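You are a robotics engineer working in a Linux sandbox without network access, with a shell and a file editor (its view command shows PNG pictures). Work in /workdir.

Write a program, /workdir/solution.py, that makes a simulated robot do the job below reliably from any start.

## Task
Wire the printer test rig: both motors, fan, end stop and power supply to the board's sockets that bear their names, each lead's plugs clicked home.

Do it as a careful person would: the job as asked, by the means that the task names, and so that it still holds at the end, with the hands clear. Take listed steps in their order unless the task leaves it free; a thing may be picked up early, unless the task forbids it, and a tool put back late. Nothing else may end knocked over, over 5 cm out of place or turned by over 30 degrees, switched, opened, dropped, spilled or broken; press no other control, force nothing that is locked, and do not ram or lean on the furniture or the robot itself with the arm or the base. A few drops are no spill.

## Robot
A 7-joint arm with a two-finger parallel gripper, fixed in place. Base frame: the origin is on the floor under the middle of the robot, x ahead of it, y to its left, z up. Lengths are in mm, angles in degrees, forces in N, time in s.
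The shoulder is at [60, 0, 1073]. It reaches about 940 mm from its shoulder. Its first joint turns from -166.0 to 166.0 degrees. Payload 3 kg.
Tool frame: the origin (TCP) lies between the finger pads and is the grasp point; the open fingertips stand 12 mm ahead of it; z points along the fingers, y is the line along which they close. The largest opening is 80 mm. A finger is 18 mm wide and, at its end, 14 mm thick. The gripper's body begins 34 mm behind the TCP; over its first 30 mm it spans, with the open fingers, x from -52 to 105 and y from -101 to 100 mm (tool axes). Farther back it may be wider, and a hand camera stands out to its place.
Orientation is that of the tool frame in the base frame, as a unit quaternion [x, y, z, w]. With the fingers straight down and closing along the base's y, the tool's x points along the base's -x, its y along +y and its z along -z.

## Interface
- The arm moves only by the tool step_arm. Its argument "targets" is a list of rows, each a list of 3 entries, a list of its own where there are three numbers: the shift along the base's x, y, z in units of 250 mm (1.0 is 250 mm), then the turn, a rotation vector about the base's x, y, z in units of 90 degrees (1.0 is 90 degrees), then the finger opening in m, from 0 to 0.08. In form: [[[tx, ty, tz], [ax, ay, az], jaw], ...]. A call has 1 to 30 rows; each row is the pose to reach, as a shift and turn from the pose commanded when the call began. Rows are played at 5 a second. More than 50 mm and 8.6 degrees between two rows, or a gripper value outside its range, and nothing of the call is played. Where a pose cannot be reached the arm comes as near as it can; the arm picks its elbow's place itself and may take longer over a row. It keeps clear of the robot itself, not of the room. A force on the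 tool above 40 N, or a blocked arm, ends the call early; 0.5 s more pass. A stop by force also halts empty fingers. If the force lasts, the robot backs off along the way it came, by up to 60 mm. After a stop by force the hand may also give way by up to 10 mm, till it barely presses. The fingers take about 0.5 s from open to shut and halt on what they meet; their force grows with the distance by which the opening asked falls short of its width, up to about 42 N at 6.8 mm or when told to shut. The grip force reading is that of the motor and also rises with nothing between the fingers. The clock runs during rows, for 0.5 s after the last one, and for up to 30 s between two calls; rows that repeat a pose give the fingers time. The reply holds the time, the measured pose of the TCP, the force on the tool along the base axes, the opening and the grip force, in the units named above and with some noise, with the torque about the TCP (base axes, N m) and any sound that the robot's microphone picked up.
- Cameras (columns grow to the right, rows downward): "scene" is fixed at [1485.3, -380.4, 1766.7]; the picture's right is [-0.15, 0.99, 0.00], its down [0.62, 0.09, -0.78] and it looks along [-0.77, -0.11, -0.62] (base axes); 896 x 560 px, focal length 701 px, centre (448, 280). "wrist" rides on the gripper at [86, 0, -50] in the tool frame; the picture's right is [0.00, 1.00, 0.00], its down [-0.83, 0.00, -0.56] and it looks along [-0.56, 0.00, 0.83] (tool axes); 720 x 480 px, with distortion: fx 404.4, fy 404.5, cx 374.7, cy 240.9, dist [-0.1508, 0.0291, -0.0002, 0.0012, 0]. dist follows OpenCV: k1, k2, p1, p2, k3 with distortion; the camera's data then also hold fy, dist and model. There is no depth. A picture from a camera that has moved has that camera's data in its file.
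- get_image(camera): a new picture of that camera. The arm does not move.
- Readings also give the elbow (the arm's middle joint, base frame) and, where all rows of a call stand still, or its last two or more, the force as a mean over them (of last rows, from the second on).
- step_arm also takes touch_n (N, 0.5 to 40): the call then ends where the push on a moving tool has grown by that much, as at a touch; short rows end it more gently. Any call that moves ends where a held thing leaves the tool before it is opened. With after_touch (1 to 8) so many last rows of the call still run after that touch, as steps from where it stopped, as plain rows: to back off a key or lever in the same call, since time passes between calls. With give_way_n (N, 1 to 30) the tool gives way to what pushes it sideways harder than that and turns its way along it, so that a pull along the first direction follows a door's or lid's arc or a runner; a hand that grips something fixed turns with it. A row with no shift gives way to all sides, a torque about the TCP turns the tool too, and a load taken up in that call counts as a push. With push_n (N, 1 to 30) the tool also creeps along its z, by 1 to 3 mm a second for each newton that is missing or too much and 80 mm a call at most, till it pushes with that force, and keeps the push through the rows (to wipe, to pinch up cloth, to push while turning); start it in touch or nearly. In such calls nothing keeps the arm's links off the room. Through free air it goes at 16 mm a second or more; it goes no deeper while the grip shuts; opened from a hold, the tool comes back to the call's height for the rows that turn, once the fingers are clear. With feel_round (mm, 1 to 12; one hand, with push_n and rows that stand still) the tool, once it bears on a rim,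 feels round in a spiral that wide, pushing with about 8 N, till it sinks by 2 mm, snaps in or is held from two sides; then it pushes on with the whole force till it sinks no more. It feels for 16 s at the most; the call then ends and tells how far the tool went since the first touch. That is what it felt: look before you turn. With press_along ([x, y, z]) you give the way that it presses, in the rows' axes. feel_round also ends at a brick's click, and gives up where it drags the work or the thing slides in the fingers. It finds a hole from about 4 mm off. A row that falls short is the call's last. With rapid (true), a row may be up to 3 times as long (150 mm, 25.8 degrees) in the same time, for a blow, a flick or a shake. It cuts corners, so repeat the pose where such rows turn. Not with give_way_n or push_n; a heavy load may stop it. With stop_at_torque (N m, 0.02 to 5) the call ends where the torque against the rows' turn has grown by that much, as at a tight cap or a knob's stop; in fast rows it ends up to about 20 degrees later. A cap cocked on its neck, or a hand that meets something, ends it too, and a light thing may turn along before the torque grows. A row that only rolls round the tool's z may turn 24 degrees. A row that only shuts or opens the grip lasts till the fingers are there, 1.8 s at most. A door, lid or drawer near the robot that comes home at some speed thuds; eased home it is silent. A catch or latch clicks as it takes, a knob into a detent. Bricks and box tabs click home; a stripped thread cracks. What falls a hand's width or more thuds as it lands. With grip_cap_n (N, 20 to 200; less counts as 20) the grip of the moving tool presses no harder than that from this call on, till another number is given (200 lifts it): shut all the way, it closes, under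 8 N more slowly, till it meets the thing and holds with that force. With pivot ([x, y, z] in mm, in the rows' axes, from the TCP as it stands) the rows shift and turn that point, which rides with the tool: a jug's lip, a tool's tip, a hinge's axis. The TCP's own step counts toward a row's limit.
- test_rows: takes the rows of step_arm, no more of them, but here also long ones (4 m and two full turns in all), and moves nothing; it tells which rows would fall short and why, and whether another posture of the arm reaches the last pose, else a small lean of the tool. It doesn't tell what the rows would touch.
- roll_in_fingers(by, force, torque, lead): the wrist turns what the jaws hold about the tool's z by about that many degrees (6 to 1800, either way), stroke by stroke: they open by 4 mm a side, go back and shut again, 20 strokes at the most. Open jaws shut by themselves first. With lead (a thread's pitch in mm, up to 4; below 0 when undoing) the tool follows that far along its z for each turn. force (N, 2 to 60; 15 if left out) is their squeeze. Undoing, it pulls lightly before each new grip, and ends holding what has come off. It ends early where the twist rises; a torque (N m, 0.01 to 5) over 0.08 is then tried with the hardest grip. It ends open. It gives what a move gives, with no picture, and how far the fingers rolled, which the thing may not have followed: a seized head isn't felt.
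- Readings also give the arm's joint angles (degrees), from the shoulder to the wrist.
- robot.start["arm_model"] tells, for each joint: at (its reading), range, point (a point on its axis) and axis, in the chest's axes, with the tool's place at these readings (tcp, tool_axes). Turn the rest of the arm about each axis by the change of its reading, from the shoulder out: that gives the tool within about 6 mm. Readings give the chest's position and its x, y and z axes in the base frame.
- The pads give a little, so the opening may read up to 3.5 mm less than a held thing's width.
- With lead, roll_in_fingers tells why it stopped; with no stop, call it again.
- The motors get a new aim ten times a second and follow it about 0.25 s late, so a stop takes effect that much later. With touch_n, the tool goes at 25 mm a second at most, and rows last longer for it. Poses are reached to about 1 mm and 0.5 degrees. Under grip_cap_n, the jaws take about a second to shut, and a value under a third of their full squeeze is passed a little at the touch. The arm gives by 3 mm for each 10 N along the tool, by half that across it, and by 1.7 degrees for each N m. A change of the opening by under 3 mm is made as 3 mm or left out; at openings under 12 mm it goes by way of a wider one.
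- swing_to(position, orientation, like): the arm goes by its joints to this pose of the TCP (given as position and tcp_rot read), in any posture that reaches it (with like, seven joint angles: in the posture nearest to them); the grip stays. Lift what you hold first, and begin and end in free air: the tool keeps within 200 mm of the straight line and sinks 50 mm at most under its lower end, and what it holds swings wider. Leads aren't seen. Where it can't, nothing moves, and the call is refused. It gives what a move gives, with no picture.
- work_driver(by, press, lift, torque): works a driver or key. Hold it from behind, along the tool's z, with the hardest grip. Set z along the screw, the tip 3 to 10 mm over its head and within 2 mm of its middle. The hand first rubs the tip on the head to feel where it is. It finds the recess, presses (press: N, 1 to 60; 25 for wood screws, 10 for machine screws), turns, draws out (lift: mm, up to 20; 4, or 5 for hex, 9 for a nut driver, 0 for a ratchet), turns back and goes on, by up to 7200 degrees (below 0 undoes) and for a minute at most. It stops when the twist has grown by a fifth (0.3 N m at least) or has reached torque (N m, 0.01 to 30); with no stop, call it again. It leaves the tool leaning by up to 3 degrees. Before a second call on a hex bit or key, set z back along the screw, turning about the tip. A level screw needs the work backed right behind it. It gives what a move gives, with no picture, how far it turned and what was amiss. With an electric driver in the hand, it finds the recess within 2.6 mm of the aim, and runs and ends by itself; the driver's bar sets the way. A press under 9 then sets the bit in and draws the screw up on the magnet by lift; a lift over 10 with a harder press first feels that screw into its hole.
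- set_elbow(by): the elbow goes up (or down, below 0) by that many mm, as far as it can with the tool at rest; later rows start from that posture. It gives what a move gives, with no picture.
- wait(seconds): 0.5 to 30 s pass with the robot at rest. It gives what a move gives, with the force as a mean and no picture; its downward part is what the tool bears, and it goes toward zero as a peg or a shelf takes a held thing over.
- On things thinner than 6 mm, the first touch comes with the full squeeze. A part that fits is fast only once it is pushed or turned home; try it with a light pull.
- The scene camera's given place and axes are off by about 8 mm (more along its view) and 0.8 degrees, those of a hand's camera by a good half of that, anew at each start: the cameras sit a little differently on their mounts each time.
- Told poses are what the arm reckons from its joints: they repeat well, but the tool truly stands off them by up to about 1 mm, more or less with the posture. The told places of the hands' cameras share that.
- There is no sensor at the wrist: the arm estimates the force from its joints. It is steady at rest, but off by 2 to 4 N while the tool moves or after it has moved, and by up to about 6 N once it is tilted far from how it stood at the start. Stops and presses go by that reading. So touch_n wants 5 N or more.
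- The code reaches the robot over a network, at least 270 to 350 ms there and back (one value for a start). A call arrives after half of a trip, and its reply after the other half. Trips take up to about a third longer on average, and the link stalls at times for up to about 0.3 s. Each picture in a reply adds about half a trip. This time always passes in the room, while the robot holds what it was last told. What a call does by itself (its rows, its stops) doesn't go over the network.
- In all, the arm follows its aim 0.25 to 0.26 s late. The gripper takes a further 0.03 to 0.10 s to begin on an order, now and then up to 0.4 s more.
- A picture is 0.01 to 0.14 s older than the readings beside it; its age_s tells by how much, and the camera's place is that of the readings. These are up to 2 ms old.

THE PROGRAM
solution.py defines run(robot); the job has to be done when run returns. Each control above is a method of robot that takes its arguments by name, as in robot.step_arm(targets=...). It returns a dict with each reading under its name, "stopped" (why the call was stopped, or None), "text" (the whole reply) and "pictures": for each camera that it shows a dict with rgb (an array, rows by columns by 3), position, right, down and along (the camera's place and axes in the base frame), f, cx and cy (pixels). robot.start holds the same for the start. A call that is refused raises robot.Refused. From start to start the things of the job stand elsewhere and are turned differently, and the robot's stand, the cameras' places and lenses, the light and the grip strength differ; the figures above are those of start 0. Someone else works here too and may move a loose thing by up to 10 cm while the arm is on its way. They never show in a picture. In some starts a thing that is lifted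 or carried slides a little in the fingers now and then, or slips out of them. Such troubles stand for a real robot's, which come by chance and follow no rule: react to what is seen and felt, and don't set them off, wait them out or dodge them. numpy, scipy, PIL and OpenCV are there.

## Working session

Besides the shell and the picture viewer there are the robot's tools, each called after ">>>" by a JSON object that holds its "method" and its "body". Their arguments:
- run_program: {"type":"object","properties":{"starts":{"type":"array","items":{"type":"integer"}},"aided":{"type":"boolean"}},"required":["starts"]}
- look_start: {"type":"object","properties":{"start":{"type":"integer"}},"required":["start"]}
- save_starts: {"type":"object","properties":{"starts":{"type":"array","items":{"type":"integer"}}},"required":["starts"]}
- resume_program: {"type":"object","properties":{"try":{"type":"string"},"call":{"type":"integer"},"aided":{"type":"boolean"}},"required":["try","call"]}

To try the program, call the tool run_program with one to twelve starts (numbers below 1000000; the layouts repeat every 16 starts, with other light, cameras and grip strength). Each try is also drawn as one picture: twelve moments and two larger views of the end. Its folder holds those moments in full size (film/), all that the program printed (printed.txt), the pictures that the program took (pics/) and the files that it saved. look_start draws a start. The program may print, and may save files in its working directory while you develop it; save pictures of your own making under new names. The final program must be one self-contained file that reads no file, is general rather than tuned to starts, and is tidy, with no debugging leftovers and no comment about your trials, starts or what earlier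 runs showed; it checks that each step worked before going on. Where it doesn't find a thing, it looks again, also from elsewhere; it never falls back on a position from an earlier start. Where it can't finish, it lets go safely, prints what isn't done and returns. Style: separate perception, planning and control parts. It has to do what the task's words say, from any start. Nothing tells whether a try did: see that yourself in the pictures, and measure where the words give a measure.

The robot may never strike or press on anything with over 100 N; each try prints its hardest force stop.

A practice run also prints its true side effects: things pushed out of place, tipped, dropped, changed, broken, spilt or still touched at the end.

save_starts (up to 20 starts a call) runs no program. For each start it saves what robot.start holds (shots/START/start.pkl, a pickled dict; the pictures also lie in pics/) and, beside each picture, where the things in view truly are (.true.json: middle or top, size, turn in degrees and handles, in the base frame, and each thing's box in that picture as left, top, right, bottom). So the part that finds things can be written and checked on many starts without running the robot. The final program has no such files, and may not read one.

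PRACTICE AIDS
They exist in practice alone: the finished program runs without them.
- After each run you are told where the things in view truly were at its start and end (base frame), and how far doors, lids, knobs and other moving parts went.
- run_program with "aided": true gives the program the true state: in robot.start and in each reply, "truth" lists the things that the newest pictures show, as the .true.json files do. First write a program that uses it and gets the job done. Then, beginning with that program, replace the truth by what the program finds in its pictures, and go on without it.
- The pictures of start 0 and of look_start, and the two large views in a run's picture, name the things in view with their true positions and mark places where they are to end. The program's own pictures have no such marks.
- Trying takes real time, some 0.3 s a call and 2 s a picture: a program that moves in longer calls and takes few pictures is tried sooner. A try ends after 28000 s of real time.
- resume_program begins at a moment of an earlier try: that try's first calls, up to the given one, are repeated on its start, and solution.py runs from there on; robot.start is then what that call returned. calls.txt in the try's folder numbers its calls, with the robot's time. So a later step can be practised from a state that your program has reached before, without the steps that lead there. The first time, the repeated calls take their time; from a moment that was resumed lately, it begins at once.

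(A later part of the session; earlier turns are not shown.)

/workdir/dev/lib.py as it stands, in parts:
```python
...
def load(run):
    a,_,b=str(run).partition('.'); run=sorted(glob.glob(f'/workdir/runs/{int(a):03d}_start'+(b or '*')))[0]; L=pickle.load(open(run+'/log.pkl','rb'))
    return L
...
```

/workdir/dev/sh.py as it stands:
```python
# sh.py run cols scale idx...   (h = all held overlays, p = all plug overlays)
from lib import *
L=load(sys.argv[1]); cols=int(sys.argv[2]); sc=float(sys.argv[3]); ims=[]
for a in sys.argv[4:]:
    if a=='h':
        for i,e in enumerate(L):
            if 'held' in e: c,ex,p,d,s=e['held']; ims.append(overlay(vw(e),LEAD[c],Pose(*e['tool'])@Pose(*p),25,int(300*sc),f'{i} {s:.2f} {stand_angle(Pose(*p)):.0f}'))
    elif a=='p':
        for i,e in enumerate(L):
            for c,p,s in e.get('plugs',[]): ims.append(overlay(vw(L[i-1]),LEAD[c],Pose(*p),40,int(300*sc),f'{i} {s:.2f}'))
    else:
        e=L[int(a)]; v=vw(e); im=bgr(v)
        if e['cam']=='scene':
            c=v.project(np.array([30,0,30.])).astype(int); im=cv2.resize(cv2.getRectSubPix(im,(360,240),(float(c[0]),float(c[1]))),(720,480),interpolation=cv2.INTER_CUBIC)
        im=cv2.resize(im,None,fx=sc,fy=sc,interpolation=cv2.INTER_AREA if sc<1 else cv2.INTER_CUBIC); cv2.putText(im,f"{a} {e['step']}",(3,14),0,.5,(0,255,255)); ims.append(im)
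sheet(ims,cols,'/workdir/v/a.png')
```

View /workdir/v/a.png

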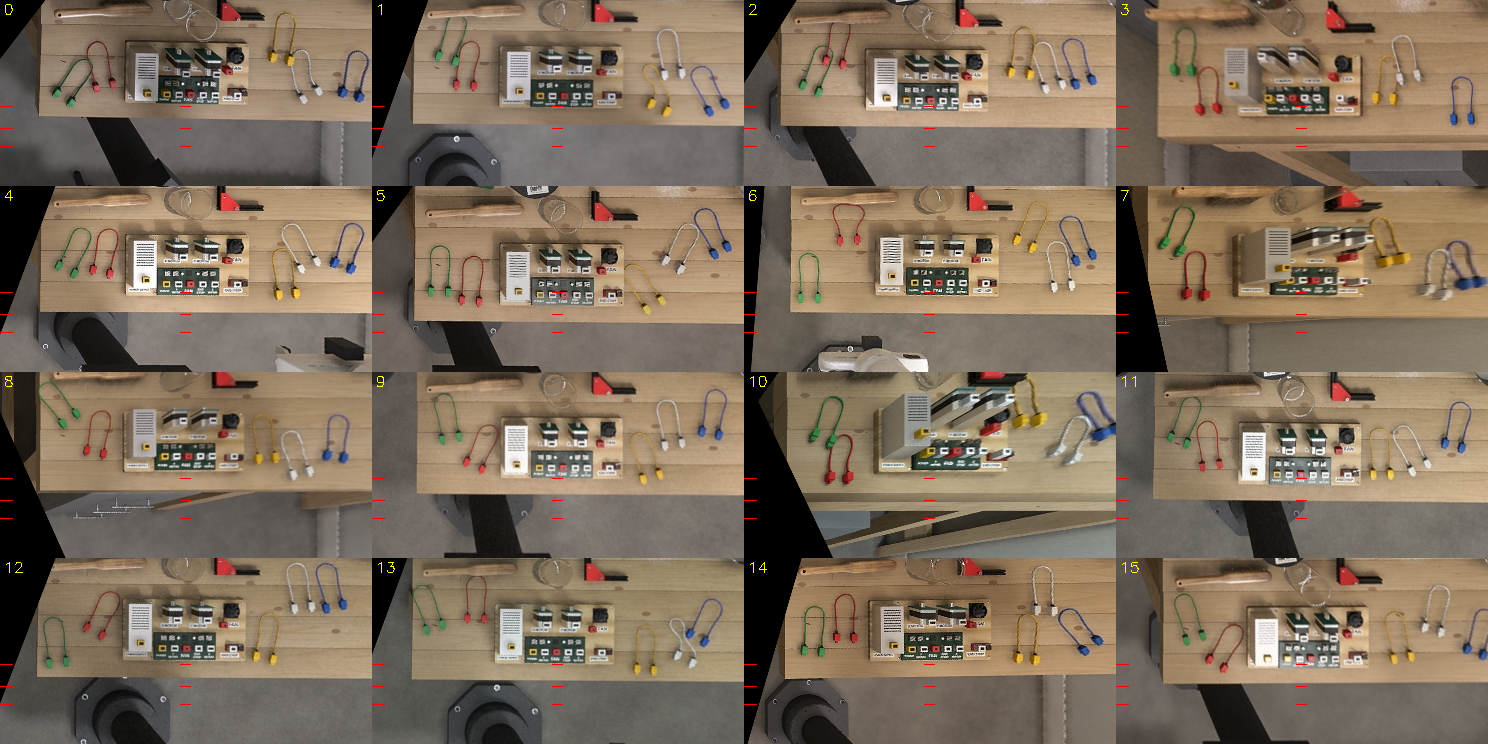

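```bash
cd /workdir; python3 dev/sh.py 27.7 3 0.7 41 46 76; cp v/a.png v/c1.png; python3 dev/sh.py 27.0 3 0.7 86 87 88 117 123 127; python3 -c "
import cv2,numpy as np
cv2.imwrite('v/a.png',np.vstack([cv2.imread('v/c1.png'),cv2.imread('v/a.png')]))"
```

```text
(no output)
```

View /workdir/v/a.png

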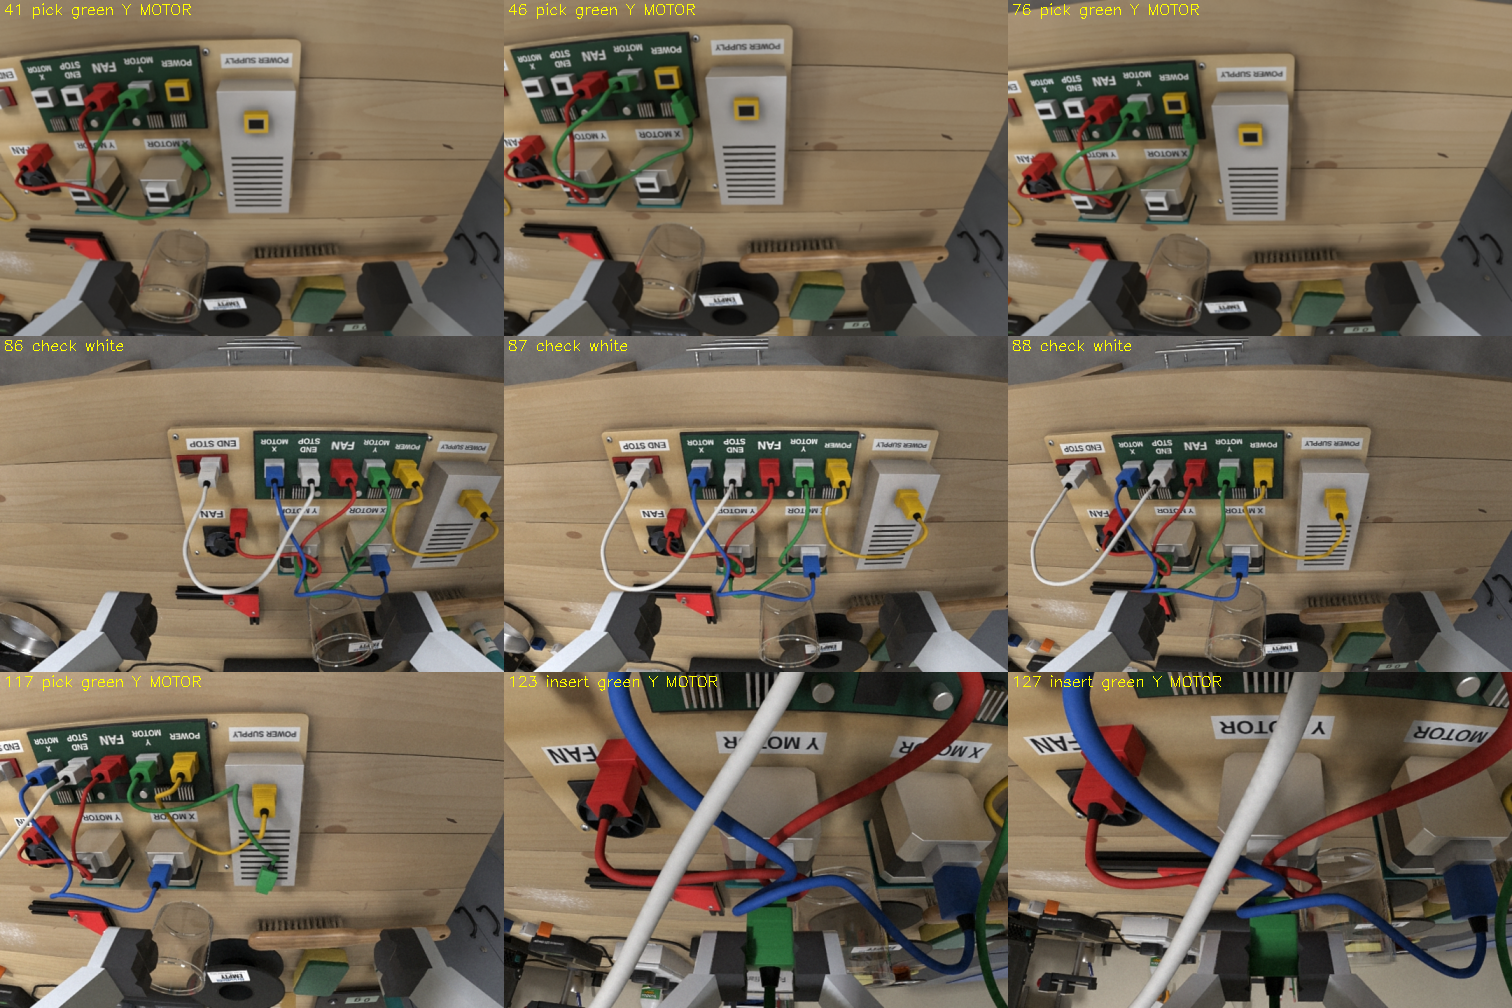

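```bash
cd /workdir; grep -h -B2 "out of reach" runs/027_start7/calls.log runs/027_start0/calls.log runs/020_*/calls.log | cut -c1-330 | head -24; cat dev/ed.py
```

```text
456 pick yellow board POWER 964.5 16  [ -20.5 -255.3  166.7] [-0.2 -0.1  0.1] F [ 0.2 -0.3 -0.8] 80.1 0.0 [-146.  -38.  102.  103.   39.   72.  -55.] | 
458 pick yellow board POWER 966.5 2  [ -20.2 -330.3  166.5] [-0.1 -0.2  0.2] F [ 0.6 -0.2  0.3] 80.1 0.0 [-162.  -42.  109.   92.   41.   76.  -59.] | 
460 pick yellow board POWER 968.3 2  [ -20.4 -359.8  166.6] [-0.2 -0.   0. ] F [-0.3 -0.9  0.2] 80.1 0.0 [-164.  -61.   94.   86.   61.   89.  -68.] | out of reach, approached as far as the arm can: row 1 (row 1: joint 1 at its end (1 is at the shoulder); short by 7.0 mm and 0.0 degrees)
--
600 put_down green  1222.6 2  [ 64.9 133.9  63.4] [  0.1 -29.9   0. ] F [-0.8  1.4  2.6] 37.2 0.1 [-18.  52. -22.  59.  22. 102.   7.] | 
601 put_down green  1224.1 3  [ 76.6 134.   84.7] [  0.  -29.9   0.2] F [-1.8  1.3  1.6] 37.2 0.0 [-21.  55. -22.  50.  22. 108.   8.] | 
602 put_down green  1225.9 3  [ 76.1 134.1 156.9] [  0.7 -29.9   0.6] F [-2.1 -1.   2.5] 37.2 0.0 [-26.  61. -18.  27.  22. 123.  12.] | out of reach, approached as far as the arm can: row 3 (row 3: the arm is stretched; short by 18.0 mm and 0.0 degrees)
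--
711 put_down green  1454.9 2  [ 66.2 129.3  64.3] [ -0.6 -30.3  -0.7] F [-1.7  0.1  3.6] 32.2 0.0 [-18.  53. -23.  58.  22. 103.   7.] | 
712 put_down green  1456.4 3  [ 78.4 129.6  85.8] [ -0.7 -30.2  -0.7] F [-1.7  0.6  1.9] 32.2 0.2 [-21.  56. -22.  47.  22. 109.   8.] | 
713 put_down green  1458.1 3  [ 76.2 128.3 155.3] [ -0.2 -30.   -0.2] F [-1.8 -0.   1.9] 32.2 0.0 [-26.  60. -20.  29.  23. 122.  12.] | out of reach, approached as far as the arm can: row 3 (row 3: the arm is stretched; short by 21.0 mm and 0.0 degrees)
import re
def sub(f,a,b,n=1):
    f={'a':'src/a_model.py','b1':'src/b1_percept.py','b2':'src/b2_plugs.py','b3':'src/b3_held.py','c':'src/c_plan.py','d':'src/d_ctrl.py','e':'src/e_job.py','h':'dev/hook.py'}.get(f,f)
    s=open('/workdir/'+f).read(); assert s.count(a)>=1,(f,a); open('/workdir/'+f,'w').write(s.replace(a,b,n))
def between(f,a,b,new):
    f={'a':'src/a_model.py','b1':'src/b1_percept.py','b2':'src/b2_plugs.py','b3':'src/b3_held.py','c':'src/c_plan.py','d':'src/d_ctrl.py','e':'src/e_job.py','h':'dev/hook.py'}.get(f,f)
    s=open('/workdir/'+f).read(); i=s.index(a); j=s.index(b,i) if b else len(s); open('/workdir/'+f,'w').write(s[:i]+new+s[j:])
```

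```bash
cd /workdir; for r in 020_start1 020_start4 027_start7 027_start0 027_start14; do echo $r; grep -E '^[0-9]+ (pick|insert)' runs/$r/calls.log | python3 -c "
import sys,re
last=None;o=[]
for l in sys.stdin:
    k=' '.join(l.split()[1:3]); m=re.findall(r'\[([^\]]*)\] \|',l)
    if not m: continue
    j=[int(float(x)) for x in m[0].split()]
    if k!=last and k.startswith('pick'): o.append(f'{j[0]}/{j[1]}/{j[2]}')
    last=k
print(' '.join(o[:24]))"; done; grep -l set_elbow runs/*/calls.log dev/*.py 2>/dev/null | head; grep -h "set_elbow" runs/*/calls.log | cut -c1-250 | head -5
```

```text
020_start1
-8/26/33 -28/24/40 -30/30/43 -37/28/51 -40/31/58 -14/39/55 -32/38/61 -32/39/58 -68/33/64 -60/35/61 -70/33/68
020_start4
4/-9/23 -23/-18/28 -101/4/138 -130/23/141 -123/31/140 -120/24/131 -58/-22/56 -58/-51/69 -62/-49/65 -120/-10/81 -137/19/119 -129/22/116 -140/31/124 -135/21/104
027_start7
11/4/6 -64/2/65 -56/15/78 -80/10/84 -76/6/78 -74/17/81 -92/-53/83 -98/-50/79 -101/-47/82 -103/-47/84 -97/-45/81 -85/-49/86
027_start0
-1/14/-19 -18/6/-17 -4/13/-15 -22/6/-12 -6/13/-14 -16/7/-7 -50/8/-16 -46/2/-11 -58/8/-8 -25/0/-30 -12/10/-24 -7/9/-28 -3/4/-31 4/16/-28 -2/7/-33 2/10/-38 6/6/-40
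027_start14
5/34/30 -15/26/36 -3/37/42 -19/28/40 -3/37/42 12/24/13 18/23/6 16/29/7 14/20/12 4/25/24 -1/26/29 13/43/32 -7/23/37
runs/018_start4/calls.log
runs/018_start7/calls.log
dev/hook.py
dev/x4.py
55 None 96.0 ('set_elbow', np.int64(0))  [-13.7  -0.8 155.3] [-0.2 16.2  0.3] F [-0.7  1.1 -0.1] 20.2 0.0 [-152.   26.  150.  153.  -21.   36.   15.] | out of reach, approached as far as the arm can: row 1
47 None 88.5 ('set_elbow', np.int64(0))  [-20.1  -0.5 154.1] [ 0.2 26.9 -0.2] F [ 0.2 -2.3  0. ] 20.4 0.1 [ -5.  -8.  -1. 144.   8.  17. -12.] | out of reach, approached as far as the arm can: row 1
```

```bash
cd /workdir; cat dev/x4.py | head -40; grep -h -B1 -A2 "set_elbow\|swing_to" runs/018_start*/calls.log | cut -c1-260 | head -24; python3 -c "
import pickle,numpy as np
np.set_printoptions(precision=2,suppress=True)
s=pickle.load(open('shots/7/start.pkl','rb'))
for k,v in s['arm_model'].items(): print(k,v)"
```

```text
def _run(robot):
    job=Job(robot); a=job.arm
    def say(t): print('>>',t,a.pose.p,hand_angles(a.pose.R),'F',a.force,a.width,a.reply['grip_force'],np.round(a.reply['joint angles']),dict(a.sounds),round(a.reply['time_s']))
    job.find_rig()
    a.follow([],jaw=0,rest=3); say('nothing')
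    job.lead=LEADS[0]; s='board FAN'
    job.pick(s); job.stand_up(s); say('stood')
    a.follow([],jaw=0); say('jaw0'); a.follow([],rest=4); say('later')
    a.follow([],jaw=0,grip_cap_n=30,rest=4); say('cap30'); a.follow([],jaw=0,grip_cap_n=200,rest=4); say('cap200')
    job.insert(s); say('in')
    a.note(robot.set_elbow(by=200)); say('elbow')
    for dx in (2.5,-2.5,0):
        job.unplug(s)
        job.move(job.home(s)+Z*20); job.measure(1.0); home=job.home(s); print('home',home.p)
        job.move(home+X*dx+Z*8.5,mm=5)
        a.note(robot.step_arm(targets=[a.row(a.aim)]*3,push_n=19,feel_round=4,press_along=[0,0,-1])); a.aim=a.pose
        say('felt'); print(a.reply['text'][-420:].replace('\n',' | '))
        if job.arm.pose.p[2]>home.p[2]+1.5:
            job.move(Pose(home.R,[*a.aim.p[:2],home.p[2]+15]),mm=5); job.insert(s)
        else:
            job.plan.plugged.add(s); job.release()
54 insert red board FAN 94.1 3  [-14.7  -0.6 155.4] [-0.1 16.2  0.2] F [-0.1  1.8 -1.2] 20.2 0.0 [-115.   50.  117.  149.  -59.   56.   40.] | 
55 None 96.0 ('set_elbow', np.int64(0))  [-13.7  -0.8 155.3] [-0.2 16.2  0.3] F [-0.7  1.1 -0.1] 20.2 0.0 [-152.   26.  150.  153.  -21.   36.   15.] | out of reach, approached as far as the arm can: row 1
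56 unplug red board FAN 98.3 7  [-17.9  -0.4  69. ] [ 0.1 25.1 -0.6] F [ 0.6  1.4 -0.2] 20.2 0.0 [-143.   15.  132.  160.  -51.    8.   37.] | 
57 unplug red board FAN 100.5 7 8 [-4.5 -1.1 42.2] [ 0.  25.  -0.5] F [-0.1  0.8  1.1] 20.2 0.0 [-134.    6.  123.  158.  -48.    0.   36.] | 
--
46 insert red board FAN 87.3 3  [-20.2  -0.5 154.4] [ 0.2 26.9 -0.2] F [ 0.2 -2.5 -0.3] 20.4 0.1 [ -5.  -8.  -1. 144.   7.  18. -12.] | 
47 None 88.5 ('set_elbow', np.int64(0))  [-20.1  -0.5 154.1] [ 0.2 26.9 -0.2] F [ 0.2 -2.3  0. ] 20.4 0.1 [ -5.  -8.  -1. 144.   8.  17. -12.] | out of reach, approached as far as the arm can: row 1
48 unplug red board FAN 91.2 9  [-16.7  -0.2  69.2] [-0.  24.7  0.2] F [-0.3 -1.5 -0.4] 20.4 0.1 [ -6.   4.   1. 144.  13.   8. -17.] | 
49 unplug red board FAN 93.5 7 8 [-4.4  0.5 42. ] [ 0.1 25.1  0.2] F [ 0.3 -1.8  0.1] 20.4 0.0 [ -7.   9.   4. 142.  17.   4. -20.] | 
at [27.74, -12.69, 0.91, 121.48, 0.15, 71.2, 28.59]
range [[-164.0, 164.0], [-99.0, 99.0], [-164.0, 164.0], [6.0, 174.0], [-164.0, 164.0], [-33.0, 179.0], [-209.0, 119.0]]
point [[60.0, 0.0, 0.0], [60.0, 0.0, 0.0], [-1.4, -32.3, 308.3], [69.2, 6.3, 326.4], [411.7, 193.1, 280.8], [411.7, 193.1, 280.8], [489.0, 235.1, 173.8]]
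axis [[0.0, 0.0, 1.0], [-0.4655, 0.8851, 0.0], [-0.1944, -0.1022, 0.9756], [-0.4791, 0.8777, -0.0035], [0.8315, 0.4526, -0.3221], [-0.4784, 0.8781, -0.001], [0.0006, -0.0008, -1.0]]
slides [False, False, False, False, False, False, False]
tcp [489.1, 235.0, 73.8]
tool_axes [[-1.0, 0.0002, -0.0006], [0.0002, 1.0, -0.0008], [0.0006, -0.0008, -1.0]]
```

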